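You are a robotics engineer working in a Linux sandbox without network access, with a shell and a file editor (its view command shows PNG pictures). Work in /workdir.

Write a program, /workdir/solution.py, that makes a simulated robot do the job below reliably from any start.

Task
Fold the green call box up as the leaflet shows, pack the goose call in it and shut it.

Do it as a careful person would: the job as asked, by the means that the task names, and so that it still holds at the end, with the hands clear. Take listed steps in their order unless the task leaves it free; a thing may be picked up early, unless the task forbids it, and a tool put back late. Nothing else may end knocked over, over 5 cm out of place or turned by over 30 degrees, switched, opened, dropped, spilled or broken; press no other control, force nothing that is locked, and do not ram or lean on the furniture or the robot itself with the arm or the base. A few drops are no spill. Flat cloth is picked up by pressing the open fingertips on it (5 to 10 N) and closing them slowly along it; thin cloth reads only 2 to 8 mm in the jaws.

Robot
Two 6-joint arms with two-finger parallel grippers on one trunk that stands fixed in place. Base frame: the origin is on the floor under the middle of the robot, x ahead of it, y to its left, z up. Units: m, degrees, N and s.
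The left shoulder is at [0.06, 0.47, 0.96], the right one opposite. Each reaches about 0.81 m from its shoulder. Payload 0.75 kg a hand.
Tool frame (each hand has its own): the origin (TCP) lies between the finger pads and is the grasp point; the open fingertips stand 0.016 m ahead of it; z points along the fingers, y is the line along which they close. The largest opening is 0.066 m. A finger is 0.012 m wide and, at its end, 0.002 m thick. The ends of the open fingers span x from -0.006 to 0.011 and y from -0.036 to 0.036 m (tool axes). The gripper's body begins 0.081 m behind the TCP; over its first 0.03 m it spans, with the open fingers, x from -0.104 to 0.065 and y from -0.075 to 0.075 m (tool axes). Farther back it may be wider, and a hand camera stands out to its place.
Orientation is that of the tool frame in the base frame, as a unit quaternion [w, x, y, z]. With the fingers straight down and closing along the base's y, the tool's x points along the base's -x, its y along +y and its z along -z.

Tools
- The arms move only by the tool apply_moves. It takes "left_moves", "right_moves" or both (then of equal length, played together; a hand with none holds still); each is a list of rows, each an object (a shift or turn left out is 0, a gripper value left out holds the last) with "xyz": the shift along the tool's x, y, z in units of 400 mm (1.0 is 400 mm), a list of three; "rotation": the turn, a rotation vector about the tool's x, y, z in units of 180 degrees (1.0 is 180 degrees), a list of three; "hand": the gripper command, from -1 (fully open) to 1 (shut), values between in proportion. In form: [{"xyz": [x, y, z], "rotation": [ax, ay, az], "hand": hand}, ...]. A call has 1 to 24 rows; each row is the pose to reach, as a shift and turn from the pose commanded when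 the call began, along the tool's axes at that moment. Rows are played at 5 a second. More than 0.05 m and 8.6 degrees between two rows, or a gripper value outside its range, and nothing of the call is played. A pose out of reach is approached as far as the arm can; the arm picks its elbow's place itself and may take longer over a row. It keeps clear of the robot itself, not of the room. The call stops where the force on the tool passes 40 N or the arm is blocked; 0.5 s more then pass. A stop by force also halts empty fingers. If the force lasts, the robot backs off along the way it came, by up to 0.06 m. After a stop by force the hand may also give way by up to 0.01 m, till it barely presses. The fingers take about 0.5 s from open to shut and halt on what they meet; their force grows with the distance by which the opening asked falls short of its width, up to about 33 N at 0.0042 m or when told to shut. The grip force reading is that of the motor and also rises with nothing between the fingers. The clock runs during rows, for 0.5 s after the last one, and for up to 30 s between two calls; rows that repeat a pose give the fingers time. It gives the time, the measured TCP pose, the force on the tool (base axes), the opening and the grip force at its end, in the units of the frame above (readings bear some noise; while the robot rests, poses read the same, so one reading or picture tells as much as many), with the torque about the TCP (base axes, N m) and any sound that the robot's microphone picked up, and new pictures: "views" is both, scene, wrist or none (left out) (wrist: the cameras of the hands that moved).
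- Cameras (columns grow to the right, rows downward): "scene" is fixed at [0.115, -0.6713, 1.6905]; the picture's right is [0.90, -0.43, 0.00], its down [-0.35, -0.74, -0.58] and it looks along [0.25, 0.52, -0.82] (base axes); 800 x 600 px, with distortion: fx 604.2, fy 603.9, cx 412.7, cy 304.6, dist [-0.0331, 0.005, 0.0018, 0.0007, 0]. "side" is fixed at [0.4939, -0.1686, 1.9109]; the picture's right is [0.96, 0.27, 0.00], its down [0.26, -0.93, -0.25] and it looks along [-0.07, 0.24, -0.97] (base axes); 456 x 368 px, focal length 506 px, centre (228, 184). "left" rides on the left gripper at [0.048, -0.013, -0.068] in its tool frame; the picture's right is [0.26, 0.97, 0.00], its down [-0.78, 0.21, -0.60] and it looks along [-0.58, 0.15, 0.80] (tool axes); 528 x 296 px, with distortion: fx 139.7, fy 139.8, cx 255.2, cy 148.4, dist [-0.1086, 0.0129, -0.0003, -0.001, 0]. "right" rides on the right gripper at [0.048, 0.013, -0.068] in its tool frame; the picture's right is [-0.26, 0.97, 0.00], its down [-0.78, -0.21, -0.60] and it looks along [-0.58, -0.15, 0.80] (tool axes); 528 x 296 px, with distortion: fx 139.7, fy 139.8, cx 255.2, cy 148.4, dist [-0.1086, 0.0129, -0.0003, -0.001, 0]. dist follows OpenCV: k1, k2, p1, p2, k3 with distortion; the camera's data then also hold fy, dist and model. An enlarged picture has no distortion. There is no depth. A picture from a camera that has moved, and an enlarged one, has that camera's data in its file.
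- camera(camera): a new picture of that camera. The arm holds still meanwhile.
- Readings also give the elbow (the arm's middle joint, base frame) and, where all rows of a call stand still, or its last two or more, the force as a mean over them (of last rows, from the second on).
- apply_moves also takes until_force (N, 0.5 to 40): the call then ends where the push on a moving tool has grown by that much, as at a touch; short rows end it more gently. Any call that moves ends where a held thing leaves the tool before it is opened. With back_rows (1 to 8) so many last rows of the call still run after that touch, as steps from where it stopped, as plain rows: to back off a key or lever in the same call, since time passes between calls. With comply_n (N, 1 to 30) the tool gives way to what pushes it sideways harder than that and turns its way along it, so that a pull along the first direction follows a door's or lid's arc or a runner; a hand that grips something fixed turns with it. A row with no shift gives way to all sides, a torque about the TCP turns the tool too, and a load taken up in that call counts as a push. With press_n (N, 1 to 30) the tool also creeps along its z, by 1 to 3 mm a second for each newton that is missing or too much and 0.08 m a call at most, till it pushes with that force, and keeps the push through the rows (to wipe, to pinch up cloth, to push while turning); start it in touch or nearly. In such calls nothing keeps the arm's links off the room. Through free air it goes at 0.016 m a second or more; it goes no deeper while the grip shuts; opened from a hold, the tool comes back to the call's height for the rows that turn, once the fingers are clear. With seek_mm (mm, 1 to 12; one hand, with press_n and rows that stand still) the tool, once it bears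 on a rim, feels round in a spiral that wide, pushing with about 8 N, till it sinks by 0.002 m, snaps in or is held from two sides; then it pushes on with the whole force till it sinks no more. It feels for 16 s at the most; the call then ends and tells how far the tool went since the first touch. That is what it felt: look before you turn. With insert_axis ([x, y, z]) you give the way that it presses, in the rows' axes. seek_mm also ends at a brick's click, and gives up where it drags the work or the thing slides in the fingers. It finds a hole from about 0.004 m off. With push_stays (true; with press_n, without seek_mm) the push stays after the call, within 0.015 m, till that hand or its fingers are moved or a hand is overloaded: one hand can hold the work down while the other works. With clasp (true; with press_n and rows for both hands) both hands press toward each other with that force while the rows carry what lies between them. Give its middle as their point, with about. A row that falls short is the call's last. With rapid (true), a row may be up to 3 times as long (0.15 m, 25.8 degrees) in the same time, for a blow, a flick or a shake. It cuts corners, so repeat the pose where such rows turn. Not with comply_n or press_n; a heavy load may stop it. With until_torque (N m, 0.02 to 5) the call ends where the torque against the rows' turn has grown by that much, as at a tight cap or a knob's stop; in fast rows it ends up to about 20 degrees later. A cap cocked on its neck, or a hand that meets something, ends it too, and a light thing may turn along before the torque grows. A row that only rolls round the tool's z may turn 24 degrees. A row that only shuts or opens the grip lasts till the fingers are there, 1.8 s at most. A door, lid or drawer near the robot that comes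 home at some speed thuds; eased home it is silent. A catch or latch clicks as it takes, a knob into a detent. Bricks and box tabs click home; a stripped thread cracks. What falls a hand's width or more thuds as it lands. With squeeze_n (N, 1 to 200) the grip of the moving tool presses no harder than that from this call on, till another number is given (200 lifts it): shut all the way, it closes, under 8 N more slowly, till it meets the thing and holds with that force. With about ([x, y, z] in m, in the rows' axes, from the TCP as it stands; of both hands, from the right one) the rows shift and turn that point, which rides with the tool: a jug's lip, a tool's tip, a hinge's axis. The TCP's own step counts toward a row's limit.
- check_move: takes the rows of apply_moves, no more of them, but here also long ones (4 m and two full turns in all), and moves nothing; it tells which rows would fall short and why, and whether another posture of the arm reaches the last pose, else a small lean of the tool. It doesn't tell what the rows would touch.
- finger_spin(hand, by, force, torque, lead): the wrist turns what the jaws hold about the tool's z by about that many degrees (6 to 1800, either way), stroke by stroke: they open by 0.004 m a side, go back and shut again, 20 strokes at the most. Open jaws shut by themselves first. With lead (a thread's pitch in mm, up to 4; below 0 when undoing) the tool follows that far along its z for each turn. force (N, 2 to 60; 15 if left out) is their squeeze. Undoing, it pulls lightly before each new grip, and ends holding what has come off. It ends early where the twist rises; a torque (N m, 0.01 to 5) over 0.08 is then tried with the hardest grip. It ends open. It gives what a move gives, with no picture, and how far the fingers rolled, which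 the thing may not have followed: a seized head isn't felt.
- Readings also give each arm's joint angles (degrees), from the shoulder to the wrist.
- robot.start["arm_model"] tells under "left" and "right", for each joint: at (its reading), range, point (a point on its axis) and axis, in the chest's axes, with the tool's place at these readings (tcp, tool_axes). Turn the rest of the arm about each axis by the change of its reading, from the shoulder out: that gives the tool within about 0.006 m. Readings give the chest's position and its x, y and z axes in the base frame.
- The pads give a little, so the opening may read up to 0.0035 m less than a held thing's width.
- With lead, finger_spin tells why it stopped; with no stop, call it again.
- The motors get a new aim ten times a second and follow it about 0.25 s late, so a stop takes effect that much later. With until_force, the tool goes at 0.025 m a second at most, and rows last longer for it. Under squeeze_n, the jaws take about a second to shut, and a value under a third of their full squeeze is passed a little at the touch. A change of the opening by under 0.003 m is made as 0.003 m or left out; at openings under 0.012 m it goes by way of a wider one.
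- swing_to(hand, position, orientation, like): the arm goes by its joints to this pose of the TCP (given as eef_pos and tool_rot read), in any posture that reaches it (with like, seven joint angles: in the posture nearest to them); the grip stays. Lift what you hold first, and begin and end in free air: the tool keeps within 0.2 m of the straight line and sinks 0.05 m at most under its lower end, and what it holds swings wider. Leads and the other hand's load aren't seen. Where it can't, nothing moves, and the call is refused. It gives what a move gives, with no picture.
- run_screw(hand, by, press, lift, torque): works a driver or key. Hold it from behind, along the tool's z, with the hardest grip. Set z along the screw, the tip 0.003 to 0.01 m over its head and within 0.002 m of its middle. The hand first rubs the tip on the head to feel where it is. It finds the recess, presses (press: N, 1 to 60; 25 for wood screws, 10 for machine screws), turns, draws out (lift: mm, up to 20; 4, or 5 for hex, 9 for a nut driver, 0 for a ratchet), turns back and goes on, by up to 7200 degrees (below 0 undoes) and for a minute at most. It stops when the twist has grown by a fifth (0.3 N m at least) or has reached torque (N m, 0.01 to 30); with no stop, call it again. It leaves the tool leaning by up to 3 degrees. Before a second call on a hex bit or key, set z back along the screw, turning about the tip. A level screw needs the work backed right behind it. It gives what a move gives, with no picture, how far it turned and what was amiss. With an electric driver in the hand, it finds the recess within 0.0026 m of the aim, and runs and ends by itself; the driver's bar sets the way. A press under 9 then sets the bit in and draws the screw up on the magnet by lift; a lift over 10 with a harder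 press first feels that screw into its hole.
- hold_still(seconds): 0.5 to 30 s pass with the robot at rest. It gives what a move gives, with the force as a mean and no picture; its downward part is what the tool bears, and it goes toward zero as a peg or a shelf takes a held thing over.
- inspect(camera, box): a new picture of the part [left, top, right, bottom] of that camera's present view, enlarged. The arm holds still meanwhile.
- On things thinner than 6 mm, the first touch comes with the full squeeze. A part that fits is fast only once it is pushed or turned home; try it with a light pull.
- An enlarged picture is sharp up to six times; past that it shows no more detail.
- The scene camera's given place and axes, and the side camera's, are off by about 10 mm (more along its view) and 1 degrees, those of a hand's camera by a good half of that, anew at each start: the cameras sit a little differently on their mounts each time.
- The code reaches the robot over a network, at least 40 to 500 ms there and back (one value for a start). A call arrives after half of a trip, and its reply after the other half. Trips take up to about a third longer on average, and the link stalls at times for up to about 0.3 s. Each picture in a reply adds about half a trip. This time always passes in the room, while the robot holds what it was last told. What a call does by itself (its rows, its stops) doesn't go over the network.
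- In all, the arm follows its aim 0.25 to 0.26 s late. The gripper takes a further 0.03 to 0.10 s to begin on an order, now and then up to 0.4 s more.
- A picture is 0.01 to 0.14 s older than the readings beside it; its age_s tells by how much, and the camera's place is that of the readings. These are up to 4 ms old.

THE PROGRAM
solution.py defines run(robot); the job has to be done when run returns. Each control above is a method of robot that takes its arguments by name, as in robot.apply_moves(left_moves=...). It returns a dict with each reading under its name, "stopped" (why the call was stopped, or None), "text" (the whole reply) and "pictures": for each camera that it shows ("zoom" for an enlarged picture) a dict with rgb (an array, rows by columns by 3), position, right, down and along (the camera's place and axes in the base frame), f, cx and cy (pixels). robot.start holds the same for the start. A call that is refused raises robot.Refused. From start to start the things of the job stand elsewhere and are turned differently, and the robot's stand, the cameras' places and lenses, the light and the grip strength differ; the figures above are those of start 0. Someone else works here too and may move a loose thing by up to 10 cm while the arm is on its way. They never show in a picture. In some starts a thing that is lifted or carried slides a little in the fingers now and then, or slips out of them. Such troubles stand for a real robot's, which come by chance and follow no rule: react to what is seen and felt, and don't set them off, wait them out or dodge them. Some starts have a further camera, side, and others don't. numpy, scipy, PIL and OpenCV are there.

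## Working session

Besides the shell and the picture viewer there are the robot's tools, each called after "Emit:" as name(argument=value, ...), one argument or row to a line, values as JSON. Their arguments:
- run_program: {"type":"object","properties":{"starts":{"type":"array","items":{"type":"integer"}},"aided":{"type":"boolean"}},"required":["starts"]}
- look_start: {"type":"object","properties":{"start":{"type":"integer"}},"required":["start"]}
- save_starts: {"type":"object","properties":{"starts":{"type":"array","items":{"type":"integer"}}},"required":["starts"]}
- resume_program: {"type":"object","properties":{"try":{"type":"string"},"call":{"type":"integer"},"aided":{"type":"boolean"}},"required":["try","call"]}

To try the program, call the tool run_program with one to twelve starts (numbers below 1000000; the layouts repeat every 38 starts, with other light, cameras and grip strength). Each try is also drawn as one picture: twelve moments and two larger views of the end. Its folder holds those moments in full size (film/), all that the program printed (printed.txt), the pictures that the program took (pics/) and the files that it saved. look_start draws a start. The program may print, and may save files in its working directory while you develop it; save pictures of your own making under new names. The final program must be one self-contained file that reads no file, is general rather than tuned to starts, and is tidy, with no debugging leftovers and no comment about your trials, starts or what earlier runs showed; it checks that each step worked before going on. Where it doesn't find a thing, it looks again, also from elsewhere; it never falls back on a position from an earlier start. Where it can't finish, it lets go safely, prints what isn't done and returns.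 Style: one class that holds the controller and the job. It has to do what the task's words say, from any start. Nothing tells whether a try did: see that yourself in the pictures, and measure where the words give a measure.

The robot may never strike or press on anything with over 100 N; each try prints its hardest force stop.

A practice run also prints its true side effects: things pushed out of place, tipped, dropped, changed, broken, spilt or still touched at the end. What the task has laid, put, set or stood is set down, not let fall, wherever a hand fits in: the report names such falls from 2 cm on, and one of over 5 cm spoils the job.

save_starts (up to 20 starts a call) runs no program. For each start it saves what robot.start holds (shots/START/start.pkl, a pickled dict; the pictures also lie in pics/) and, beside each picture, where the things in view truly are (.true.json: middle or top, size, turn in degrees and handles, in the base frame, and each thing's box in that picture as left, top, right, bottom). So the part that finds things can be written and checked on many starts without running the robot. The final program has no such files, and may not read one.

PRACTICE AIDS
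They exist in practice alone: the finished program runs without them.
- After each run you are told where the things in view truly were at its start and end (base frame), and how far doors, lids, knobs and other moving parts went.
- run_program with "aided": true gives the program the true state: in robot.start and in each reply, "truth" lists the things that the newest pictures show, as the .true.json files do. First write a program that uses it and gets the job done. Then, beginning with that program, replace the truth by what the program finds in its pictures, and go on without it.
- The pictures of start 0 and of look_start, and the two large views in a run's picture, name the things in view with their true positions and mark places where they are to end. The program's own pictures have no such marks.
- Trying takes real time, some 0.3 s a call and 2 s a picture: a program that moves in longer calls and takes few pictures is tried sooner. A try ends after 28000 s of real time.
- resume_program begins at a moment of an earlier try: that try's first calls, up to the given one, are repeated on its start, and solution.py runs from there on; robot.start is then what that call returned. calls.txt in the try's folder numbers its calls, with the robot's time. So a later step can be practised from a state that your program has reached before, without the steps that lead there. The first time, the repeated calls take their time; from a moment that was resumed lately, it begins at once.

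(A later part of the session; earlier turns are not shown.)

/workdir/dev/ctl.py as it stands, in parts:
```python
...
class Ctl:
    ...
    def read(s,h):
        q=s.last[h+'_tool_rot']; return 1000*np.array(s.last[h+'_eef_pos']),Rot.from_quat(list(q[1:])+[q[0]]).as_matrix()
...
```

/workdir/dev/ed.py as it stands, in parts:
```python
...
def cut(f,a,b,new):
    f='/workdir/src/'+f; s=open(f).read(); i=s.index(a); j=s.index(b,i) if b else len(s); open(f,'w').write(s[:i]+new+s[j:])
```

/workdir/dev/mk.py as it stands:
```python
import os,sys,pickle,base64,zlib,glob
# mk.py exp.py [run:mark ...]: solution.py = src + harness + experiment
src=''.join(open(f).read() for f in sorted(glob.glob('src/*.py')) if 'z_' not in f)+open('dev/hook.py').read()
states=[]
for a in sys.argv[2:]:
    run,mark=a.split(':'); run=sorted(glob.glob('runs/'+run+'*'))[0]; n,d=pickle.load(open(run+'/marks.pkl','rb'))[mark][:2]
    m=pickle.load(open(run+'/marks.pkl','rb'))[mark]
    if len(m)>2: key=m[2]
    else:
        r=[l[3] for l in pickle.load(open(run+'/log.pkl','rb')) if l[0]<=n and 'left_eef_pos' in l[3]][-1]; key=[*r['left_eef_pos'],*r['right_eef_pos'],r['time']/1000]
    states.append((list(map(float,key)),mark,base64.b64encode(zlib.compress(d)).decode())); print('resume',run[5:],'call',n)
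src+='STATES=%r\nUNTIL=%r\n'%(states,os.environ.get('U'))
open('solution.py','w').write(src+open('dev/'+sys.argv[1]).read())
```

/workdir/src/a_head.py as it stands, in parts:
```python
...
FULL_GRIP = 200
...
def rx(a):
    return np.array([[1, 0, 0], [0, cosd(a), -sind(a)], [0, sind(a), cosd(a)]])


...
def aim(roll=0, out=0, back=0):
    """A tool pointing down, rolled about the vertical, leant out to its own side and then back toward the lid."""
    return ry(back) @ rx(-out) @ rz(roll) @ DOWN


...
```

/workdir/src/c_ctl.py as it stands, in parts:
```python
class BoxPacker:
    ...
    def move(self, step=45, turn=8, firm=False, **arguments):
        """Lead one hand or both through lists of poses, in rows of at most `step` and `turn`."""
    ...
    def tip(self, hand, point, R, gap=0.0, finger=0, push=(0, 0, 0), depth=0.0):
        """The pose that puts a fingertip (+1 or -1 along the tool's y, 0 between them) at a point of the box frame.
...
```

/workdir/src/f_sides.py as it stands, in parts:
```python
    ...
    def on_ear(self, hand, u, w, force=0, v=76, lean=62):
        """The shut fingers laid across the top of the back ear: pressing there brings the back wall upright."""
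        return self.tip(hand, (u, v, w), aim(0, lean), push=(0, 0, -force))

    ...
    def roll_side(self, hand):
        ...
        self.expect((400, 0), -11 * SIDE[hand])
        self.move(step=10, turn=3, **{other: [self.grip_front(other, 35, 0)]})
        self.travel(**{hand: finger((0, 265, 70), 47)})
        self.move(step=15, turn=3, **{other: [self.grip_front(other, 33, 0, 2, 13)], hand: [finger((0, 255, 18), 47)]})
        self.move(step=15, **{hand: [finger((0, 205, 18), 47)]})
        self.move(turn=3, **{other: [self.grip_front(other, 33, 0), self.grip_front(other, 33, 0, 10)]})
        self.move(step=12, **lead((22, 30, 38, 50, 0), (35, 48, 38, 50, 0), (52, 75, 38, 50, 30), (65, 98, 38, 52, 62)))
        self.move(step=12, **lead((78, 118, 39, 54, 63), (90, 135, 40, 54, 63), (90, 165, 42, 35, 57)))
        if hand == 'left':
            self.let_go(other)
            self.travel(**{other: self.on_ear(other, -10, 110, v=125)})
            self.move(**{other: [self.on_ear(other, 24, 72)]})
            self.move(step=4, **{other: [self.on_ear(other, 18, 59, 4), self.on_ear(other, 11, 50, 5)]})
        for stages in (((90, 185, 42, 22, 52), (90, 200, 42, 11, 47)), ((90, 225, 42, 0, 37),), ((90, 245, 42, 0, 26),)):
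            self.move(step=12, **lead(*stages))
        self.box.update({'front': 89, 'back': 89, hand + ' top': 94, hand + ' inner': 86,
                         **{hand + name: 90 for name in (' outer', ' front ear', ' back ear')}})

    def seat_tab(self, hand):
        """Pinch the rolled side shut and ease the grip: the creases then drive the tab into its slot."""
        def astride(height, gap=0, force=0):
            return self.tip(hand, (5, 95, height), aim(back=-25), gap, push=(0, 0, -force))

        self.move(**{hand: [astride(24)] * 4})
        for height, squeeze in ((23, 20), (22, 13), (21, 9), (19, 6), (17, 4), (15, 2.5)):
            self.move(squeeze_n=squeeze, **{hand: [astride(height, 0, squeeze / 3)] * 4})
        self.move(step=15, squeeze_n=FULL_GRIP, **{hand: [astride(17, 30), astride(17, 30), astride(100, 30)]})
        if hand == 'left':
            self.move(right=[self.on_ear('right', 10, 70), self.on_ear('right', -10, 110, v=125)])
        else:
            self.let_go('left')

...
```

```bash
cd /workdir && cat src/d_look.py src/e_fold.py src/h_job.py
```

```text
    # ---------------------------------------------------------------- the cameras

    def view(self, camera):
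        """A new picture, placed where the calibration says that the camera is."""
        view = view_of(self.call('camera', camera=camera)['pictures'][camera])
        p, R = mounted(camera, self.mount[camera], self.joints(camera) + self.offset[camera] if camera in HANDS else None)
        return view._replace(p=p, R=R)

    def gaze(self, hand, target, roll=0, out=35, back=0, distance=220):
        """The pose in which a hand, and so its camera, points at a place on the table."""
        mirror = np.diag([1.0, SIDE[hand], 1.0])
        R = mirror @ aim(roll, out, back) @ mirror
        return Pose(np.r_[target[:2], TABLE] - distance * R[:, 2], R, OPEN, np.zeros(3))

    def find_blank(self):
        """Search the whole table for the flat blank."""
        for out, back, distance in ((30, -10, 330), (45, -20, 350), (20, 0, 330)):
            self.travel(**{h: self.gaze(h, (370, 50 + 110 * SIDE[h]), 0, out, back, distance) for h in HANDS})
            views = [self.view(camera) for camera in self.mount]
            for first in views:
                box = search([first], {**FLAT, 'x': 350, 'y': 60, 'z': TABLE}, 260, 180)
                fits = [fit([view], search([view], box, 70, 8), AFLOAT) for view in views]
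                seen = [state for state, agreed, _ in fits if agreed > 0.8]
                if len(seen) >= 2:
                    return {**box, **{name: np.median([state[name] for state in seen]) for name in 'xy'}}
        raise Trouble('the flat blank is not to be seen')

    def calibrate(self):
        """Learn the joints' offsets and the cameras' places from many views of the flat blank."""
        def shoot(camera):
            view = self.view(camera)
            seen, agreed, _ = fit([view], search([view], box, 60, 8), AFLOAT)
            if agreed > 0.8:
                shots.append((camera, self.joints(camera) if camera in HANDS else None, view, edges(view, seen, 2)))

        for hand in HANDS:
            self.take_over(hand)
        box, shots = self.find_blank(), []
        middle = placement(box)[0] + rz(box['yaw']) @ [60, 0, 0]
        for hand in HANDS:
            target = np.clip(middle[0], 340, 400), SIDE[hand] * np.clip(SIDE[hand] * middle[1], -40, 150)
            self.travel(**{OTHER[hand]: aside(OTHER[hand])})
            for gaze in GAZES:
                self.travel(**{hand: self.gaze(hand, target, *gaze)})
                shoot(hand)
        self.travel(right=aside('right'))
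        for camera in self.mount.keys() - HANDS:
            shoot(camera)
        views = {h: [view for camera, _, view, _ in shots if camera == h] for h in HANDS}
        if min(map(len, views.values())) < 4:
            return
        self.mount.update({h: on_fingers(views[h], self.mount[h]) for h in HANDS})
        box, offset, mount, spread = adjust(box, shots, self.offset, self.mount)
        self.calibrated = spread < 2
        if self.calibrated:
            self.box, self.offset, self.mount = box, offset, mount
            self.goal = {h: self.pose(h) for h in HANDS}

    def survey(self, out, back, distance):
        """Pictures from all cameras, with both hands held off to the sides and aimed at the box."""
        points = folded(self.box)[0]
        middle = (points.min(axis=0) + points.max(axis=0)) / 2
        target = np.clip(middle[:2], (330, -60), (430, 160))
        self.travel(**{h: self.gaze(h, target + (0, 25 * SIDE[h]), 0, out, back, distance) for h in HANDS})
        return [self.view(camera) for camera in self.mount]

    def look(self, **unsure):
        """Find the box again, and the angles of its creases: those named may be so far from what is expected."""
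        loose = {'x': 12, 'y': 12, 'yaw': 5, **{name: unsure.get(name.replace(' ', '_'), 4) for name in list(PANELS)[1:]}}
        for stand in ((45, -5, 300), (55, -20, 320), (38, 8, 340)):
            views = self.survey(*stand)
            for span, turn in ((30, 12), (130, 40)):
                box = settle(views, search(views, self.box, span, turn), {n: a for n, a in loose.items() if a > 4})
                box, agreed, self.sure = fit(views, box, {name: min(a, 20) for name, a in loose.items()})
                self.agreed = agreed
                if agreed > 0.7:
                    self.box = box
                    return
        raise Trouble('the box is not to be seen in a shape that is known')

    # ---------------------------------------------------------------- turning the flat blank

    def pin(self, hand, origin, yaw, place, height, push=(0, 0, 0)):
        """The shut fingertips over a place of the blank, when that lies at this origin and yaw."""
        p = origin + rz(yaw) @ [*place, height]
        R = ry(np.clip((340 - p[0]) / 10, -15, 10)) @ rx(-18 * SIDE[hand]) @ DOWN
        return Pose(p - R @ [2.5, 0, 16], R, 0.0, np.asarray(push, float))

    def drag(self, origin, yaw):
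        """Slide the blank toward an origin and yaw under one fingertip of each hand, as far as one stroke goes."""
        def extent(angle):
            return (OUTLINE @ rz(angle)[0, :2]).max()

        limit = max(560, self.origin[0] + extent(self.yaw) - 20)
        path = [(self.origin, self.yaw)]
        for t in np.linspace(0, 1, 21)[1:]:
            o, a = self.origin + t * (origin - self.origin), self.yaw + t * (yaw - self.yaw)
            path.append((np.r_[max(min(o[0], limit - extent(a)), min(path[-1][0][0] + 15, 270)), o[1:]], a))

        def strokes(hand, place):
            for i, (o, a) in enumerate(path):
                pose = self.pin(hand, o, a, place, 3)
                wrist = pose.p - WRIST * pose.R[:, 2] - SHOULDER[hand]
                if pose.p[0] < DECK or not 250 < np.linalg.norm(wrist) < 575:
                    return i
            return len(path)

        def merit(pair):
            count = min(reach[h][place] for h, place in zip(HANDS, pair))
            apart = [rz(a)[:2, :2] @ np.subtract(*pair) for _, a in path[:count]]
            count = next((i for i, d in enumerate(apart) if d[1] < 60 or np.hypot(*d) < 220), count)
            return count, np.hypot(*np.subtract(*pair))

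        reach = {h: {place: strokes(h, place) for place in PINS} for h in HANDS}
        pair = max(((a, b) for a in PINS for b in PINS), key=merit)
        path, places = path[:merit(pair)[0]], dict(zip(HANDS, pair))
        if len(path) < 2:
            raise Trouble('the blank lies where the hands cannot turn it')
        self.travel(**{h: self.pin(h, *path[0], places[h], 70) for h in HANDS})
        self.move(**{h: [self.pin(h, *path[0], places[h], 12)] for h in HANDS})
        routes = {}
        for h in HANDS:
            track = [self.pin(h, *stage, places[h], 3, (0, 0, -8)) for stage in path]
            routes[h] = [blend(self.goal[h], track[0], 0.7), track[0], track[0]]
            for a, b in zip(track, track[1:]):
                routes[h].append(b._replace(push=b.push + 3.5 * unit(b.p - a.p + 1e-9)))
            routes[h] += [track[-1], self.pin(h, *path[-1], places[h], 15), self.pin(h, *path[-1], places[h], 80)]
        self.move(step=25, **routes)
        self.expect(*path[-1])

    def lay_blank(self):
        """Bring the blank to where both hands can work on it, with its lid to the left."""
        for _ in range(8):
            if abs(wrap(self.yaw - 95)) < 6 and np.linalg.norm(self.origin - FLAT_PLACE) < 25:
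                return
            self.drag(FLAT_PLACE, 95)
            self.look()
        raise Trouble('the blank does not follow the fingers')

    # ---------------------------------------------------------------- the front and back walls

    def blade(self, end, point, gap, lean=45, push=(0, 0, 0)):
        """The lower fingertip of the hand that works at this end of the box, leaning away from it."""
        return self.tip('left' if end == BACK else 'right', point, aim(-90 * end, 0, lean * end), gap, 1, push)

    def hold_base(self, end, height=6, force=0):
        """Both fingertips of the hand that works at this end, spread over the base."""
        lean = 3 if end == FRONT and self.box['front'] > 45 else 35
        return self.tip('left' if end == BACK else 'right', (15 * end, -22 * end, height), aim(0, 0, lean * end), 60,
                        push=(0, 0, -force))

    def pry(self, end, length, v, top, force, clear):
        """Raise the edge at one end of the flat blank by friction alone, until a crease takes a set.

        The fingertip is too blunt to slide under, and it jams on the table. So it is set down beside the edge, and
        the soft waist joint swings it against the edge while it is slowly eased off the table.
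        """
        hand, other = ('left', 'right') if end == BACK else ('right', 'left')
        at = self.blade(end, on_wall(end, length, 0, v) + [0, 0, 0.4], 36, 15)
        lever, inward = np.cross([0, 0, 1], at.p - SHOULDER[hand]), rz(self.yaw) @ [-end, 0, 0]

        def swung(short, up, push=0, down=0):
            R = rz(-np.degrees(short / (lever @ inward)))
            return Pose(SHOULDER[hand] + R @ (at.p - SHOULDER[hand]) + [0, 0, up], R @ at.R, at.gap,
                        push * unit(lever * (lever @ inward)) - [0, 0, down])

        def raised(angle):
            up, normal = along(end, angle)
            place = on_wall(end, length - angle * (length - WALL) / 800, angle, v) + 0.4 * normal
            push, lift = force - angle * (length - WALL) / 1300, min(20 * angle, 290 + 2.4 * angle) / length
            return self.blade(end, place, 36, 15 - angle * (length - WALL) / 510, lift * normal - push * up)

        self.travel(**{hand: swung(15, 60), other: self.hold_base(-end, 60)})
        self.move(step=20, **{hand: [swung(clear, 7)], other: [self.hold_base(-end, 15)]})
        self.move(step=2, **{hand: [swung(clear, 0, 0, 3)], other: [self.hold_base(-end, force=min(force, 14))]})
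        heights = [3, 4, 5.5, 7, *np.linspace(9, length * np.radians(top), 16)]
        first, *rest = [raised(np.degrees(height / length)) for height in heights]
        route = [blend(swung(clear, 0, 2, 3), swung(0, 0, 3, 3), t) for t in (0.3, 0.6)]
        self.move(step=12, **{hand: route + [blend(swung(0, 0, 3, 3), first, t) for t in np.linspace(0, 1, 20)]})
        self.move(step=12, firm=True, **{hand: rest})
        self.move(step=12, **{hand: [raised(top / 2)._replace(push=np.zeros(3)), swung(22, length * sind(top / 2))]})
        self.move(**{hand: [swung(30, 90)], other: [self.hold_base(-end, 12), self.hold_base(-end, 90)]})

    def loosen(self):
        """Give the front wall and the lid enough of a set for a finger to get under them."""
        for clear in (5, 7, 4, 9) * 3 + (0,):
            self.lay_blank()
            points = folded(self.box)[0]
            front, flap = (points[OWNER == list(PANELS).index(name), 2].max() - TABLE < 12 for name in ('front', 'flap'))
            if not (front or flap):
                return
            if clear and front:
                self.pry(FRONT, WALL - 0.5, 32, 38, 20, clear)
            elif clear:
                self.pry(BACK, WALL + LID + FLAP, 0, 35, 12, clear)
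            self.look(front=25, back=6, lid=12, flap=6)
        raise Trouble('no fingertip gets under the blank')

    def bend(self, end, angle, radius, gap=0, lean=50, v=22, share=1.0):
        return self.blade(end, on_wall(end, radius, angle, -end * v), gap, lean,
                          along(end, angle)[1] * share * moment(angle) / radius)

    def fold_front(self):
        """Get under the front wall and overbend it. The finger stays on it, which holds the box down."""
        self.travel(right=self.blade(FRONT, (-135, 22, 70), 50, 50), left=self.hold_base(BACK, 70))
        self.move(step=20, right=[self.blade(FRONT, (-125, 22, 14), 50, 50)], left=[self.hold_base(BACK, 15)])
        self.move(step=4, right=[self.blade(FRONT, (u, 22, 5), 50, 50) for u in (-118, -102)],
                  left=[self.hold_base(BACK, force=10)])
        self.move(step=10, right=[self.blade(FRONT, on_wall(FRONT, WALL, a, 22) + [9, 0, -7.5], 55 - a / 3, 55 - a / 3,
                                             along(FRONT, a)[1] * moment(a) / WALL) for a in (23, 31)])
        for angles in ((40, 50, 60), (70, 80, 90), (100, 110, 120), (128, 134, 140)):
            self.move(right=[self.bend(FRONT, a, 44, 25, min(40 + a / 10, 52)) for a in angles])
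        if not self.bears('right'):
            raise Snag('the finger missed the front wall')
        self.move(right=[self.bend(FRONT, 140, 44, 0, 52)], left=[self.hold_base(BACK, 12), self.shifted('left', (60, 0, 90))])

    def fold_back(self):
        """Raise the lid out of the way, reach under it to the back wall and overbend that."""
        def lid(a):
            up, inward = along(BACK, 1.66 * a)
            return self.blade(BACK, on_wall(BACK, WALL, a) + 92 * up, OPEN, 45, inward * moment(a) / 150)

        self.travel(left=self.blade(BACK, (285, 0, 70), OPEN))
        self.move(step=15, left=[self.blade(BACK, (285, 0, 14), OPEN)])
        self.move(step=6, left=[self.blade(BACK, (u, 0, 5), OPEN) for u in (278, 252)])
        self.move(step=15, left=[self.blade(BACK, (238, 0, 60), OPEN), lid(25)])
        self.move(step=15, left=[lid(a) for a in range(32, 65, 8)])
        self.move(step=25, left=[lid(a) for a in (52, 40, 30)] + [
            self.blade(BACK, (235, 0, 150), OPEN), self.blade(BACK, (240, -22, 100), 0, 50), self.blade(BACK, (235, -22, 25), 0, 50)])
        self.move(step=15, left=[self.blade(BACK, (110, -22, 25), 0, 50)])
        self.move(left=[self.bend(BACK, a, 53) for a in (*range(50, 125, 10), 128, 135, 142)])

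    def fold_walls(self):
        self.look()
        self.loosen()
        self.fold_front()
        self.fold_back()
        self.wait(30)
        easing = [(a, max(0, a - 90) / 60) for a in range(135, 60, -10)]
        self.move(left=[self.bend(BACK, a, 53, share=share) for a, share in easing],
                  right=[self.bend(FRONT, a, 44, 0, 52, share=share) for a, share in easing])
        self.move(left=[self.shifted('left', (60, 0, 20))], right=[self.shifted('right', (-40, 0, 40))])
        self.box.update({'front': 88, 'back': 83, 'lid': -10})
        self.box.update({h + ear: a for h in HANDS for ear, a in ((' front ear', -13), (' back ear', -6))})

    def walls_stand(self):
        self.look(front=80, back=80, lid=20, flap=10)
        return self.box['front'] > 72 and self.box['back'] > 68

    # ---------------------------------------------------------------- the job

    def steps(self):
        """What is to be done, in the leaflet's order: each step's name, its work and the check of that work."""
        return [('find the blank', self.calibrate, lambda: self.calibrated),
                ('lay the call aside', self.park_call, None),
                ('fold the front and back walls', self.fold_walls, self.walls_stand),
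                ('turn the box', self.turn_box, self.box_placed),
                *(('fold the %s ears' % h, partial(self.fold_ears, h), partial(self.ears_in, h)) for h in HANDS),
                *(('lock the %s side' % h, partial(self.lock_side, h), partial(self.side_locked, h)) for h in HANDS),
                ('fold the wings and the flap', self.fold_lid, self.lid_ready),
                ('pack the call', self.pack_call, None),
                ('shut the lid', self.shut_lid, self.lid_shut)]

    def withdraw(self):
        """Ease the fingers, draw each hand back the way it points and take it aside."""
        for hand in HANDS:
            with suppress(Trouble, self.robot.Refused):
                self.take_over(hand)
                p, R, _, push = self.goal[hand]
                gap = min(OPEN, self.gap(hand) + 16)
                route = [Pose(p - back * R[:, 2] + [0, 0, up], R, gap, push) for back, up in ((0, 0), (0, 0), (70, 5), (80, 50))]
                self.move(step=15, squeeze_n=FULL_GRIP, **{hand: route})
        for hand in HANDS:
            with suppress(Trouble, self.robot.Refused):
                self.travel(**{hand: aside(hand)})

    def attempt(self, work, check):
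        """Do a step once. A step with no check of its own has seen to that when it ends without a snag."""
        try:
            work()
        except Snag:
            self.withdraw()
            return bool(check) and check()
        return not check or check()

    def run(self):
        todo = self.steps()
        try:
            while todo:
                if not any(self.attempt(*todo[0][1:]) for _ in range(3)):
                    raise Trouble('three attempts did not do it')
                todo.pop(0)
            print('The box is folded, packed and shut.')
        except (Trouble, self.robot.Refused) as trouble:
            print('Not done: %s (%s).' % (', '.join(step[0] for step in todo), trouble))
            self.withdraw()


def run(robot):
    BoxPacker(robot).run()
```

```bash
cd /workdir && cat src/g_lid.py; cat dev/sum.sh dev/tab.py dev/ed.py
```

```text
    # ---------------------------------------------------------------- the call and the lid

    def find_call(self, near=None):
        """The call's centre and heading: looked for close by if its place is about known, else over the whole table."""
        gazes = [((430, -220), 0, 12, -10, 270), ((430, -80), 0, 25, -15, 270), ((480, -200), 90, 0, -25, 300),
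                 ((380, 60), 0, 40, 0, 270), ((380, -330), 0, -10, -10, 270)]
        for gaze in ([] if near is None else [(near, 0, 15, -15, 190)]) + gazes:
            pose = self.gaze('right', *gaze)
            if inverse('right', pose.p, pose.R) is not None:
                self.travel(right=pose)
                misfit, *call = min(calls_in(self.view('right')), default=[99], key=lambda found: found[0])
                if misfit < 22:
                    return call
        raise Trouble('the goose call is not to be seen')

    def over_call(self, centre, heading, lean, height, gap):
        """The right hand astride the call, leaning along it."""
        R = rz(heading) @ ry(lean) @ DOWN
        return Pose(centre + [0, 0, 5 + height] - 2.5 * R[:, 0], R, float(gap), np.zeros(3))

    def grasp_for(self, *places):
        """How to turn and lean the hand so that it can hold the call at each of these centres and headings."""
        def cost(turn, lean):
            poses = [self.over_call(centre, heading + turn, lean, w, 0) for centre, heading in places for w in (0, 90)]
            if max(np.linalg.norm(pose.p - WRIST * pose.R[:, 2] - SHOULDER['right']) for pose in poses) > 590:
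                return np.inf
            rolls = np.array([inverse('right', pose.p, pose.R)[5] for pose in poses])
            return 10 * abs(lean) + np.abs(rolls).max() if np.ptp(rolls) < 190 and np.abs(rolls).max() < 165 else np.inf

        best = min(((turn, lean) for turn in (0, 180) for lean in range(-40, 41, 8)), key=lambda grasp: cost(*grasp))
        return best if cost(*best) < np.inf else None

    def take_call(self, centre, heading, lean):
        """Check from just above that the call still lies there, and grip it; its place if that worked."""
        for _ in range(3):
            hover = self.over_call(centre, heading, lean, 90, OPEN)
            self.travel(right=hover._replace(p=hover.p + 25 * hover.R[:, 0] * [1, 1, 0]))
            found = [call for misfit, *call in calls_in(self.view('right')) if misfit < 30]
            seen, seen_heading = min(found, default=(np.zeros(3), 0), key=lambda call: np.linalg.norm(call[0] - centre))
            moved, turned = np.linalg.norm(seen - centre), wrap(seen_heading - heading, 180)
            if moved > 40 or abs(turned) > 20:
                return None
            centre, heading = seen, heading + turned
            if moved < 12:
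                break
        self.move(step=15, right=[self.over_call(centre, heading, lean, *stage) for stage in
                                  ((50, OPEN), (0, OPEN), (0, OPEN), (0, 0), (0, 0))])
        return (centre, heading) if 22 < self.gap('right') < 38 else None

    def release_call(self):
        route = [self.shifted('right', (0, 0, w), OPEN) for w in (1, 1, 90)]
        self.move(step=20, right=route)

    def carry(self, route, step=30):
        """Take the call along a route; False if it has slipped out of the fingers."""
        with suppress(Snag):
            self.move(step=step, again='force', right=route)
        return self.gap('right') > 22

    def lay_call(self, centre, heading):
        """Carry the call low over the table to its waiting place; gives where to look for it next."""
        for turn in sorted(wrap(np.array([90, -90]) - heading), key=abs):
            grasp = self.grasp_for((centre, heading), (PARK, heading + turn))
            if grasp:
                break
        else:
            raise Trouble('the goose call is out of reach')
        heading, lean = heading + grasp[0], grasp[1]
        held = self.take_call(centre, heading, lean)
        if held:
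            middle = np.r_[min(500, (centre[0] + PARK[0]) / 2), (centre[1:] + PARK[1:]) / 2]
            route = [(*held, 14), (middle, heading + turn / 2, 14), (PARK, heading + turn, 14)]
            if self.carry([self.over_call(p, a, lean, w, 0) for p, a, w in route]):
                self.carry([self.over_call(PARK, heading + turn, lean, 0, 0)] * 2, step=5)
            centre = self.pose('right').p
        self.release_call()
        return centre

    def park_call(self):
        """Lay the call aside, where neither the card nor the hands will come."""
        centre = None
        for _ in range(7):
            centre, heading = self.find_call(centre)
            if centre[0] - 66 * abs(cosd(heading)) > 545:
                return
            centre = self.lay_call(centre, heading)
        raise Trouble('the goose call does not stay in the hand')

    def put_call_in(self, centre, heading):
        """Carry the call low to the side of the box, then over its wall, and lay it on the base."""
        def held(u, height, gap=0, v=0):
            return self.tip('right', (u, v, 19 + height), aim(-90, 0, -20), gap, depth=12)

        beside = self.origin + rz(self.yaw) @ [-40, -205, 16]
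        if self.in_box_frame(centre)[1] < -170:
            route = [self.over_call(centre, heading, 0, 14, 0), self.over_call(beside, self.yaw + 90, 0, 14, 0)]
        else:
            route = [self.over_call(p, a, 0, 75, 0) for p, a in ((centre, heading), (beside, self.yaw + 90))]
        if not (self.carry(route) and self.carry([held(-45, 70, v=200), held(-35, 70), held(0, 55), held(6, 15)])
                and self.carry([held(6, 2)] * 2, step=4)):
            centre = self.pose('right').p
            self.move(step=20, right=[self.shifted('right', (-30, 0, 60), 0)])
            return centre
        self.move(step=20, right=[held(6, 2, 40), held(6, 2, 40), held(-5, 50, 40), held(-50, 110, 40)])
        return self.origin

    def pack_call(self):
        centre = PARK
        for _ in range(8):
            centre, heading = self.find_call(centre)
            if (np.abs(self.in_box_frame(centre)[:2]) < (40, 70)).all():
                self.travel(right=self.tip('right', (-70, 200, 160), aim(0, 20, -20), OPEN))
                return
            heading = 80 + wrap(heading - 80, 180)
            if np.linalg.norm(centre + [0, 0, WRIST] - SHOULDER['right']) > 585:
                centre = self.lay_call(centre, heading)
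                continue
            held = self.take_call(centre, heading, 0)
            if held:
                centre = self.put_call_in(*held)
            else:
                self.release_call()
        raise Trouble('the goose call does not stay in the hand')

    def hold_front(self, hand, origin, yaw, v=40, lean=22):
        self.travel(**{hand: self.grip_front(hand, 100, 50, v=v, lean=lean)})
        self.move(step=15, **{hand: [self.grip_front(hand, 33, g, v=v, lean=lean) for g in (50, 0, 0)]})
        self.expect(origin, yaw)
        self.move(step=10, turn=3, **{hand: [self.grip_front(hand, w, 0, f, v=v, lean=lean) for w, f in ((35, 0), (33, 10))]})

    def leave(self, hand):
        self.move(step=15, **{hand: [self.shifted(hand, (0, 0, 0)), self.shifted(hand, (0, 0, 0), 30),
                                     self.shifted(hand, (-5, 0, 70), 30)]})
        self.travel(**{hand: aside(hand)})

    def by_lid(self, lid, gap=0, force=0, v=72):
        """The right hand astride the lid, from the side."""
        return self.tip('right', on_lid(lid, 60 + (v - 72) / 4, 0, v), aim(-90, 68, -lid), gap, push=(0, 0, -force))

    def by_flap(self, lid, flap, gap=0, force=0, radius=28):
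        """The left hand astride the tuck flap."""
        place = on_lid(lid, LID, 0, 25) + radius * along(BACK, 90 + lid + flap)[0]
        return self.tip('left', place, aim(-90, 15, -lid - flap), gap, push=(0, 0, -force))

    def hold_lid(self):
        """Pinch the lid past its flat wing, and press the box onto the table by it."""
        self.travel(right=self.by_lid(-15, OPEN, v=165))
        self.move(step=20, right=[self.by_lid(-15, OPEN), self.by_lid(AJAR, 20), self.by_lid(AJAR), self.by_lid(AJAR)])
        self.move(right=[self.by_lid(AJAR, force=8)])

    def bend_flap(self):
        """Pinch the tuck flap, bend it past square and keep hold of it where it springs back to."""
        def turn(*stages):
            self.move(left=[self.by_flap(lid, max(flap, first)) for lid, flap in stages],
                      right=[self.by_lid(lid, force=8) for lid, _ in stages])

        first = self.box['flap']
        self.travel(left=self.by_flap(AJAR, max(first, 20), OPEN, radius=90))
        self.move(step=20, left=[self.by_flap(AJAR, max(first, 10), OPEN, radius=60), self.by_flap(AJAR, first, OPEN)]
                  + [self.by_flap(AJAR, first)] * 2)
        turn((-12, 20), (-16, 40), (-20, 60))
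        turn((-23, 80), (-26, 100), (-26, 118))
        turn((-22, 100), (-15, 80), (AJAR, 65))
        self.box['flap'] = 60
        self.move(left=[self.by_flap(AJAR, 65, force=8)])

    def fold_wing(self, hand):
        """Fold a wing round onto the lid and pinch it there, so that it springs back no further than square."""
        def finger(angle, gap, clear, force=0, radius=36):
            inside, out = radius * sind(angle) - clear * cosd(angle), radius * cosd(angle) + clear * sind(angle)
            return self.tip(hand, on_lid(AJAR, 55, inside, 86.9 + out), aim(-90, 68, -AJAR), gap, -1,
                            (-force * cosd(angle), -force * sind(angle), 0))

        self.travel(**{hand: finger(0, 50, 20, radius=85)})
        self.move(step=15, **{hand: [finger(0, 50, 20)]})
        for stages in (((0, 50, 4), (20, 50, 4, 3), (40, 50, 4, 4.5), (60, 50, 3, 5)),
                       ((80, 50, 2, 5), (100, 48, 2, 3), (115, 42, 2)), ((130, 32, 1.5), (145, 24, 1.5), (160, 16, 1.5))):
            self.move(step=10, **{hand: [finger(*stage) for stage in stages]})
        self.wait(6)
        self.box[hand + ' wing'] = 95
        self.move(step=15, **{hand: [finger(140, 40, 3), finger(110, 50, 3), finger(80, 50, 6), finger(30, 50, 10, radius=90)]})

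    def fold_lid(self):
        self.hold_front('left', (362, 20), 0)
        self.hold_lid()
        self.leave('left')
        self.fold_wing('left')
        self.move(left=[self.shifted('left', (-20, 40, 120))])
        self.bend_flap()
        self.move(step=20, right=[self.by_lid(AJAR), self.by_lid(AJAR, 40), self.by_lid(AJAR, 50, v=165)])
        self.fold_wing('right')
        self.move(step=20, left=[self.by_flap(AJAR, 65), self.by_flap(AJAR, 65, 30), self.by_flap(AJAR, 65, 30, radius=85)])
        self.travel(left=aside('left'))

    def lid_ready(self):
        self.look(lid=15, flap=50, left_wing=90, right_wing=90)
        return self.box['flap'] > 40 and min(self.box[h + ' wing'] for h in HANDS) > 70

    def shut_lid(self):
        """Draw the lid down by its flap, squeeze the two together, lead the flap in and press the lid home."""
        def on_top(lid, flap, back, gap, force=0):
            return self.tip('left', on_flap(lid, flap, 36) + [0, 10, 0], aim(-90, 12, back), gap, -1, (0, 0, -force))

        def tent(lid, flap, down_lid):
            span = on_lid(lid, LID - down_lid, -1.5) - on_flap(lid, flap, 36)
            return on_top(lid, flap, -np.degrees(np.arctan2(span[2], span[0])), np.linalg.norm(span), 3)

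        def press(lid, back, gap, force):
            return self.tip('left', on_lid(lid, 66, -1.5, 10), aim(-90, 12, back), gap, 1, (0, 0, -force))

        def brace(v, w, force=0):
            return self.on_ear('right', 10, w, force, v, 73)

        start = on_top(-15, 55, 5, OPEN)
        self.travel(left=start._replace(p=start.p + rz(self.yaw) @ [-25, 30, 35]), right=brace(130, 90))
        self.move(step=20, left=[start], right=[brace(94, 75)])
        self.move(step=3, right=[brace(94, 66, 12)])
        self.steer('left', [on_top(0, 70, 12, 50, 3), tent(15, 80, 16), tent(30, 92, 25), tent(42, 108, 30), tent(52, 116, 30),
                            tent(60, 116, 31), tent(68, 112, 32), press(69, -22, 52, 4), press(75, -10, OPEN, 6),
                            press(84, -6, OPEN, 8), press(93, -3, OPEN, 11)])
        self.box.update(lid=91, flap=88)
        self.move(step=10, right=[brace(94, 66), brace(104, 76), brace(140, 100)])
        self.wait(8)
        self.move(step=10, left=[self.shifted('left', (0, 0, 10)), self.shifted('left', (0, 0, 60))])
        self.travel(**{h: aside(h) for h in HANDS})
        self.wait(20)

    def lid_shut(self):
        self.look(lid=60, left_wing=90, right_wing=90)
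        return self.box['lid'] > 82 and min(self.box[h + ' wing'] for h in HANDS) > 70
#!/bin/bash
# one line per step of each run of a batch
for r in runs/$1*; do echo "$r"; python3 - $r <<'P'
import sys,re
st={};line=[];shown={}
for l in open(sys.argv[1]+'/out.txt'):
    if l.startswith('#'):
        for k,v in re.findall(r' (\w+)=(\S+)',l.split('|',1)[1]): st[k]=v
        n=l.split()[0]
        if 'stopped' in l: line.append(n+('SLIP' if 'left the tool' in l else 'stop'))
        if 'heard' in l: line.append(n+l.split('heard:')[1].split()[0])
        if 'out of reach' in l: line.append(n+'reach')
    elif l.startswith('=='):
        d=' '.join('%s=%s'%(k,v) for k,v in st.items() if shown.get(k,'0')!=v and (k in('box','call') or abs(int(v)-int(shown.get(k,0)))>3)); shown.update({k:v for k,v in st.items() if ' %s='%k in ' '+d})
        w=l.split(); print(' ',w[1],w[3],d,*line); line=[]
    elif l.startswith('  look'):
        m=re.match(r'  look (\S+) (\[.*?\]) (.*)',l); big={k:v for k,v in eval(m[3]).items() if abs(v[0]-v[1])>(22 if 'ear' in k else 9)}
        if float(m[1])<.9 or big: line.append('look%s%s'%(m[1],str(big).replace(' ','') if big else ''))
    elif not l.startswith(('offset','  seen')): line.append(l.strip()[:100])
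print('  END',' '.join('%s=%s'%(k,v) for k,v in st.items() if shown.get(k,'0')!=v and (k in('box','call') or abs(int(v)-int(shown.get(k,0)))>3)),*line)
P
grep -h "Trouble\|Error\|Not done" $r/printed.txt | tail -1; done
# tab.py RUN from to [l|r]: where the tab is after each call
exec(open('/workdir/dev/lib.py').read())
run=sorted(glob.glob('runs/'+sys.argv[1]+'*'))[0]; L=pickle.load(open(run+'/log.pkl','rb')); h='right' if sys.argv[-1]=='r' else 'left'; T={}
for n,name,k,r,*_ in L:
    T.update({t['name']:t for t in r.get('truth',[])})
    if int(sys.argv[2])<=n<=int(sys.argv[3]) and name=='apply_moves':
        g=lambda n:T['green call box '+n]['now']; o,t,i=(g(h+' '+n) for n in('outer wall','wall top','inner wall'))
        p=np.array([0,98.3,1.5])+61*across(o)[0]+6.8*across(o+t)[0]+61.8*across(o+t+i)[0]
        print(n,'v=%.2f w=%.2f o%.1f t%.1f i%.1f F%.1f B%.1f fe%.1f be%.1f gap %.1f grip %.0f'%(p[1],p[2],o,t,i,g('front wall'),g('back wall'),g(h+' front ear'),g(h+' back ear'),1000*r[h+'_finger_gap'],r[h+'_gripper_force']),r.get('heard') or '')
def sub(f,a,b):
    f='/workdir/src/'+f; s=open(f).read(); assert s.count(a)==1,(f,a,s.count(a)); open(f,'w').write(s.replace(a,b))
def cut(f,a,b,new):
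    f='/workdir/src/'+f; s=open(f).read(); i=s.index(a); j=s.index(b,i) if b else len(s); open(f,'w').write(s[:i]+new+s[j:])
```

```bash
cd /workdir && python3 - <<'E'
exec(open('dev/ed.py').read())
cut('f_sides.py','    def seat_tab(self, hand):',"        if hand == 'left':\n            self.move(right=[self.on_ear('right', 10, 70)",'''    def seat_tab(self, hand):
        """Pinch the rolled side shut and slide down it while the hand leans out: that sweeps the tab over its slot."""
        def astride(height, force=0, lean=0, gap=0):
            return self.tip(hand, (5, 94, height), rx(-lean) @ aim(back=-25), gap, push=(0, 0, -force))

        self.move(**{hand: [astride(height) for height in (28, 30, 30, 30)]})
        self.move(squeeze_n=7, firm=True, **{hand: [astride(30, 3, 1), astride(29, 6, 2), astride(28, 6, 2), astride(28, 6, 2)]})
        for stretch in np.linspace(0, 1, 25)[1:].reshape(6, 4):
            self.move(firm=True, **{hand: [astride(28 - 18 * t, 6, 3 + 8 * t) for t in stretch]})
        self.move(step=15, squeeze_n=FULL_GRIP, **{hand: [astride(12, 0, 5, 30)] * 3 + [astride(100, gap=30)]})
''')
E
python3 dev/mk.py s9.py && python3 dev/dry.py 1 | tail -5; U=sideR python3 dev/mk.py s9.py 061_start42:earsR 061_start44:earsR 061_start46:earsR 061_start47:earsR 059_start41:earsR 059_start40:earsR 059_start43:earsR 059_start45:earsR; ls runs | tail -12
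```

```text
== packed call 220 t=549
  #222 ['shut_lid:1290'] {'right table': -4}
== shut call 240 t=608
The box is folded, packed and shut.
time 608 calls 240
resume 061_start42 call 249
resume 061_start44 call 231
resume 061_start46 call 198
resume 061_start47 call 234
resume 059_start41 call 199
resume 059_start40 call 194
resume 059_start43 call 235
resume 059_start45 call 219
058_start43
059_start40
059_start41
059_start43
059_start45
060_start41
061_start42
061_start44
061_start46
061_start47
062_start44
063_start44
```

Emit:
resume_program(
  try="061_start42",
  call=249,
  aided=true,
)

```text
start 42: the program ran to its end; ended at 677 s after 111 calls; force stops 0; side effects: none; picture: runs/064_start42/film.png
truly, at the start (base frame, m): green call box middle [0.356, 0.152, 0.741], turned -92.0 degrees; goose call middle [0.413, -0.194, 0.756], turned 89.0 degrees; green call box inside top [0.36, 0.152, 0.743], turned -92.0 degrees; green call box right inner wall middle [0.348, -0.044, 0.741], turned to -0.0 degrees (shut 90.0, open 0.0); green call box right wall top middle [0.349, -0.011, 0.741], turned to -0.0 degrees (shut 90.0, open 0.0); green call box right outer wall middle [0.351, 0.023, 0.741], turned to -0.0 degrees (shut 90.0, open 0.0); green call box right back ear middle [0.432, 0.031, 0.741], turned to 0.0 degrees (shut 90.0, open 0.0); green call box right lid wing middle [0.514, 0.036, 0.741], turned to 0.0 degrees (shut 90.0, open 0.0); green call box right front ear middle [0.271, 0.038, 0.741], turned to -0.0 degrees (shut 90.0, open 0.0); green call box left wall top middle [0.363, 0.315, 0.741], turned to -0.0 degrees (shut 90.0, open 0.0); green call box left outer wall middle [0.362, 0.281, 0.741], turned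 to -0.0 degrees (shut 90.0, open 0.0); green call box left inner wall middle [0.365, 0.348, 0.741], turned to -0.0 degrees (shut 90.0, open 0.0); green call box left back ear middle [0.442, 0.266, 0.741], turned to 0.0 degrees (shut 90.0, open 0.0); green call box left front ear middle [0.281, 0.273, 0.741], turned to -0.0 degrees (shut 90.0, open 0.0); green call box left lid wing middle [0.523, 0.254, 0.741], turned to 0.0 degrees (shut 90.0, open 0.0); green call box back wall middle [0.438, 0.148, 0.741], turned to -0.0 degrees (shut 90.0, open 0.0)
truly, at the end (base frame, m): green call box middle [0.398, -0.007, 0.741], turned -97.0 degrees; goose call middle [0.578, -0.285, 0.756], turned 89.0 degrees; green call box inside top [0.402, -0.008, 0.743], turned -97.0 degrees; green call box right inner wall middle [0.375, -0.202, 0.743], turned to 0.3 degrees (shut 90.0, open 0.0); green call box left inner wall middle [0.417, 0.146, 0.788], turned to 57.6 degrees (shut 90.0, open 0.0); green call box right lid wing middle [0.452, -0.124, 0.851], turned to 0.4 degrees (shut 90.0, open 0.0); green call box right wall top middle [0.379, -0.169, 0.742], turned to 0.7 degrees (shut 90.0, open 0.0); green call box left wall top middle [0.417, 0.152, 0.757], turned to 36.6 degrees (shut 90.0, open 0.0); green call box left lid wing middle [0.479, 0.093, 0.851], turned to -1.3 degrees (shut 90.0, open 0.0); green call box right outer wall middle [0.383, -0.135, 0.742], turned to 0.6 degrees (shut 90.0, open 0.0); green call box left outer wall middle [0.414, 0.12, 0.748], turned to 11.9 degrees (shut 90.0, open 0.0); green call box left front ear middle [0.381, 0.092, 0.771], turned to 86.1 degrees (shut 90.0, open 0.0); green call box right front ear middle [0.358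, -0.096, 0.771], turned to 94.6 degrees (shut 90.0, open 0.0); green call box right back ear middle [0.42, -0.103, 0.774], turned to 95.5 degrees (shut 90.0, open 0.0); green call box left back ear middle [0.443, 0.085, 0.774], turned to 84.3 degrees (shut 90.0, open 0.0); green call box tuck flap middle [0.472, -0.016, 0.927], turned to 10.9 degrees (shut 90.0, open 0.0)
truly, parts that move: green call box right inner wall turns from 90 (shut) to 0 (open) degrees: -0 at the start, -0.1 to 0.3 on the way, 0.3 at the end; green call box right wall top turns from 90 (shut) to 0 (open) degrees: -0 at the start, -0.1 to 0.7 on the way, 0.7 at the end; green call box right outer wall turns from 90 (shut) to 0 (open) degrees: -0 at the start, -0 to 12.2 on the way, 0.6 at the end; green call box right back ear turns from 90 (shut) to 0 (open) degrees: 0 at the start, -6.7 to 160.2 on the way, 95.5 at the end; green call box right lid wing turns from 90 (shut) to 0 (open) degrees: 0 at the start, 0 to 0.6 on the way, 0.4 at the end; green call box right front ear turns from 90 (shut) to 0 (open) degrees: -0 at the start, -29.8 to 172 on the way, 94.6 at the end; green call box left wall top turns from 90 (shut) to 0 (open) degrees: -0 at the start, -0 to 89.9 on the way, 36.6 at the end; green call box left outer wall turns from 90 (shut) to 0 (open) degrees: -0 at the start, -1.6 to 90.8 on the way, 11.9 at the end
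Not done: lock the left side, lock the right side (three attempts did not do it).
```

Emit:
resume_program(
  try="061_start46",
  call=198,
  aided=true,
)

```text
start 46: the program ran to its end; ended at 568 s after 59 calls; force stops 1, the hardest at 40 N; side effects: none; picture: runs/065_start46/film.png
truly, at the start (base frame, m): green call box middle [0.348, 0.035, 0.741], turned -90.0 degrees; goose call middle [0.434, -0.28, 0.756], turned -23.0 degrees; green call box inside top [0.352, 0.035, 0.743], turned -90.0 degrees; green call box right inner wall middle [0.347, -0.161, 0.741], turned to -0.0 degrees (shut 90.0, open 0.0); green call box right wall top middle [0.347, -0.128, 0.741], turned to -0.0 degrees (shut 90.0, open 0.0); green call box right outer wall middle [0.347, -0.094, 0.741], turned to -0.0 degrees (shut 90.0, open 0.0); green call box right front ear middle [0.267, -0.082, 0.741], turned to -0.0 degrees (shut 90.0, open 0.0); green call box front wall middle [0.266, 0.035, 0.741], turned to 0.0 degrees (shut 90.0, open 0.0); green call box right back ear middle [0.428, -0.083, 0.741], turned to 0.0 degrees (shut 90.0, open 0.0); green call box left front ear middle [0.267, 0.153, 0.741], turned to -0.0 degrees (shut 90.0, open 0.0); green call box left outer wall middle [0.348, 0.164, 0.741], turned to -0.0 degrees (shut 90.0, open 0.0); green call box left wall top middle [0.348, 0.198, 0.741], turned to -0.0 degrees (shut 90.0, open 0.0); green call box back wall middle [0.43, 0.035, 0.741], turned to -0.0 degrees (shut 90.0, open 0.0); green call box left inner wall middle [0.348, 0.231, 0.741], turned to -0.0 degrees (shut 90.0, open 0.0); green call box right lid wing middle [0.51, -0.075, 0.741], turned to 0.0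 degrees (shut 90.0, open 0.0); green call box left back ear middle [0.428, 0.152, 0.741], turned to 0.0 degrees (shut 90.0, open 0.0)
truly, at the end (base frame, m): green call box middle [0.402, -0.003, 0.741], turned -98.0 degrees; goose call middle [0.58, -0.263, 0.756], turned -90.0 degrees; green call box inside top [0.406, -0.003, 0.743], turned -98.0 degrees; green call box right inner wall middle [0.373, -0.196, 0.742], turned to 0.2 degrees (shut 90.0, open 0.0); green call box right lid wing middle [0.438, -0.118, 0.852], turned to 0.2 degrees (shut 90.0, open 0.0); green call box right wall top middle [0.378, -0.164, 0.742], turned to 0.6 degrees (shut 90.0, open 0.0); green call box left lid wing middle [0.47, 0.098, 0.852], turned to 0.1 degrees (shut 90.0, open 0.0); green call box right outer wall middle [0.383, -0.13, 0.742], turned to 0.2 degrees (shut 90.0, open 0.0); green call box left wall top middle [0.416, 0.092, 0.804], turned to 71.7 degrees (shut 90.0, open 0.0); green call box left front ear middle [0.387, 0.096, 0.77], turned to 89.5 degrees (shut 90.0, open 0.0); green call box right back ear middle [0.416, -0.099, 0.77], turned to 95.2 degrees (shut 90.0, open 0.0); green call box right front ear middle [0.36, -0.088, 0.77], turned to 101.3 degrees (shut 90.0, open 0.0); green call box left outer wall middle [0.416, 0.095, 0.772], turned to 89.7 degrees (shut 90.0, open 0.0); green call box left inner wall middle [0.415, 0.088, 0.775], turned to 107.3 degrees (shut 90.0, open 0.0); green call box left back ear middle [0.444, 0.087, 0.77], turned to 89.5 degrees (shut 90.0, open 0.0); green call box tuck flap middle [0.458, -0.011, 0.929], turned to 0.3 degrees (shut 90.0, open 0.0)
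truly, parts that move: green call box right inner wall turns from 90 (shut) to 0 (open) degrees: -0 at the start, -0.1 to 0.3 on the way, 0.2 at the end; green call box right wall top turns from 90 (shut) to 0 (open) degrees: -0 at the start, -0.1 to 0.9 on the way, 0.6 at the end; green call box right outer wall turns from 90 (shut) to 0 (open) degrees: -0 at the start, -0 to 12.4 on the way, 0.2 at the end; green call box right front ear turns from 90 (shut) to 0 (open) degrees: -0 at the start, -35.7 to 172 on the way, 101.3 at the end; green call box front wall turns from 90 (shut) to 0 (open) degrees: 0 at the start, 0 to 150.2 on the way, 90.2 at the end; green call box right back ear turns from 90 (shut) to 0 (open) degrees: 0 at the start, -20 to 159.6 on the way, 95.2 at the end; green call box left front ear turns from 90 (shut) to 0 (open) degrees: -0 at the start, -35.7 to 172 on the way, 89.5 at the end; green call box left outer wall turns from 90 (shut) to 0 (open) degrees: -0 at the start, -0 to 90.8 on the way, 89.7 at the end
Not done: lock the left side, lock the right side (three attempts did not do it).
```

```bash
cd /workdir && bash dev/sum.sh 064; bash dev/sum.sh 065; python3 dev/tab.py 064 14 34; echo; python3 dev/tab.py 065 14 34
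```

```text
runs/064_start42
  failedsideL 284 B=82 F=89 Lbe=88 Lfe=89 Rbe=92 Rfe=94 T=11 box=(405,-9,741,-11) call=(578,-285,756,89) Li=57 Lo=52 Lt=48 tab t48 i57 look0.87 LOOKOFF7 FAILED-sideL
  failedsideL 319 B=93 Lfe=102 Rbe=96 box=(403,-42,741,-9) Lo=17 tab t49 i58 look0.84{'back':(80,93,1),'lefttop':(24,48,10),'leftinner':(81,58,9)} LOOKOFF7 FAILED-sideL
  failedsideL 354 B=82 Lbe=84 Lfe=86 box=(398,-7,741,-7) Lo=12 Lt=37 tab t41 i51 look0.86{'lefttop':(65,37,4),'leftinner':(29,58,4)} LOOKOFF7 FAILED-sideL
  END  WITHDRAW
Not done: lock the left side, lock the right side (three attempts did not do it).
runs/065_start46
  failedsideL 233 B=91 F=90 Lbe=90 Lfe=90 Lid=-5 Rbe=95 Rfe=101 box=(404,-4,741,-8) call=(580,-263,756,-90) Li=107 Lo=90 Lt=72 tab t71 i108 look0.92{'lefttop':(53,72,6),'leftinner':(88,107,19)} FAILED-sideL
  failedsideL 242 box=(403,-3,741,-8) tab t72 i107 look0.92{'lefttop':(86,72,6),'leftinner':(84,107,19)} FAILED-sideL
  failedsideL 251 box=(402,-3,741,-8) tab t72 i107 look0.93{'lefttop':(94,72,8),'leftinner':(84,107,20)} FAILED-sideL
  END  WITHDRAW
Not done: lock the left side, lock the right side (three attempts did not do it).
```

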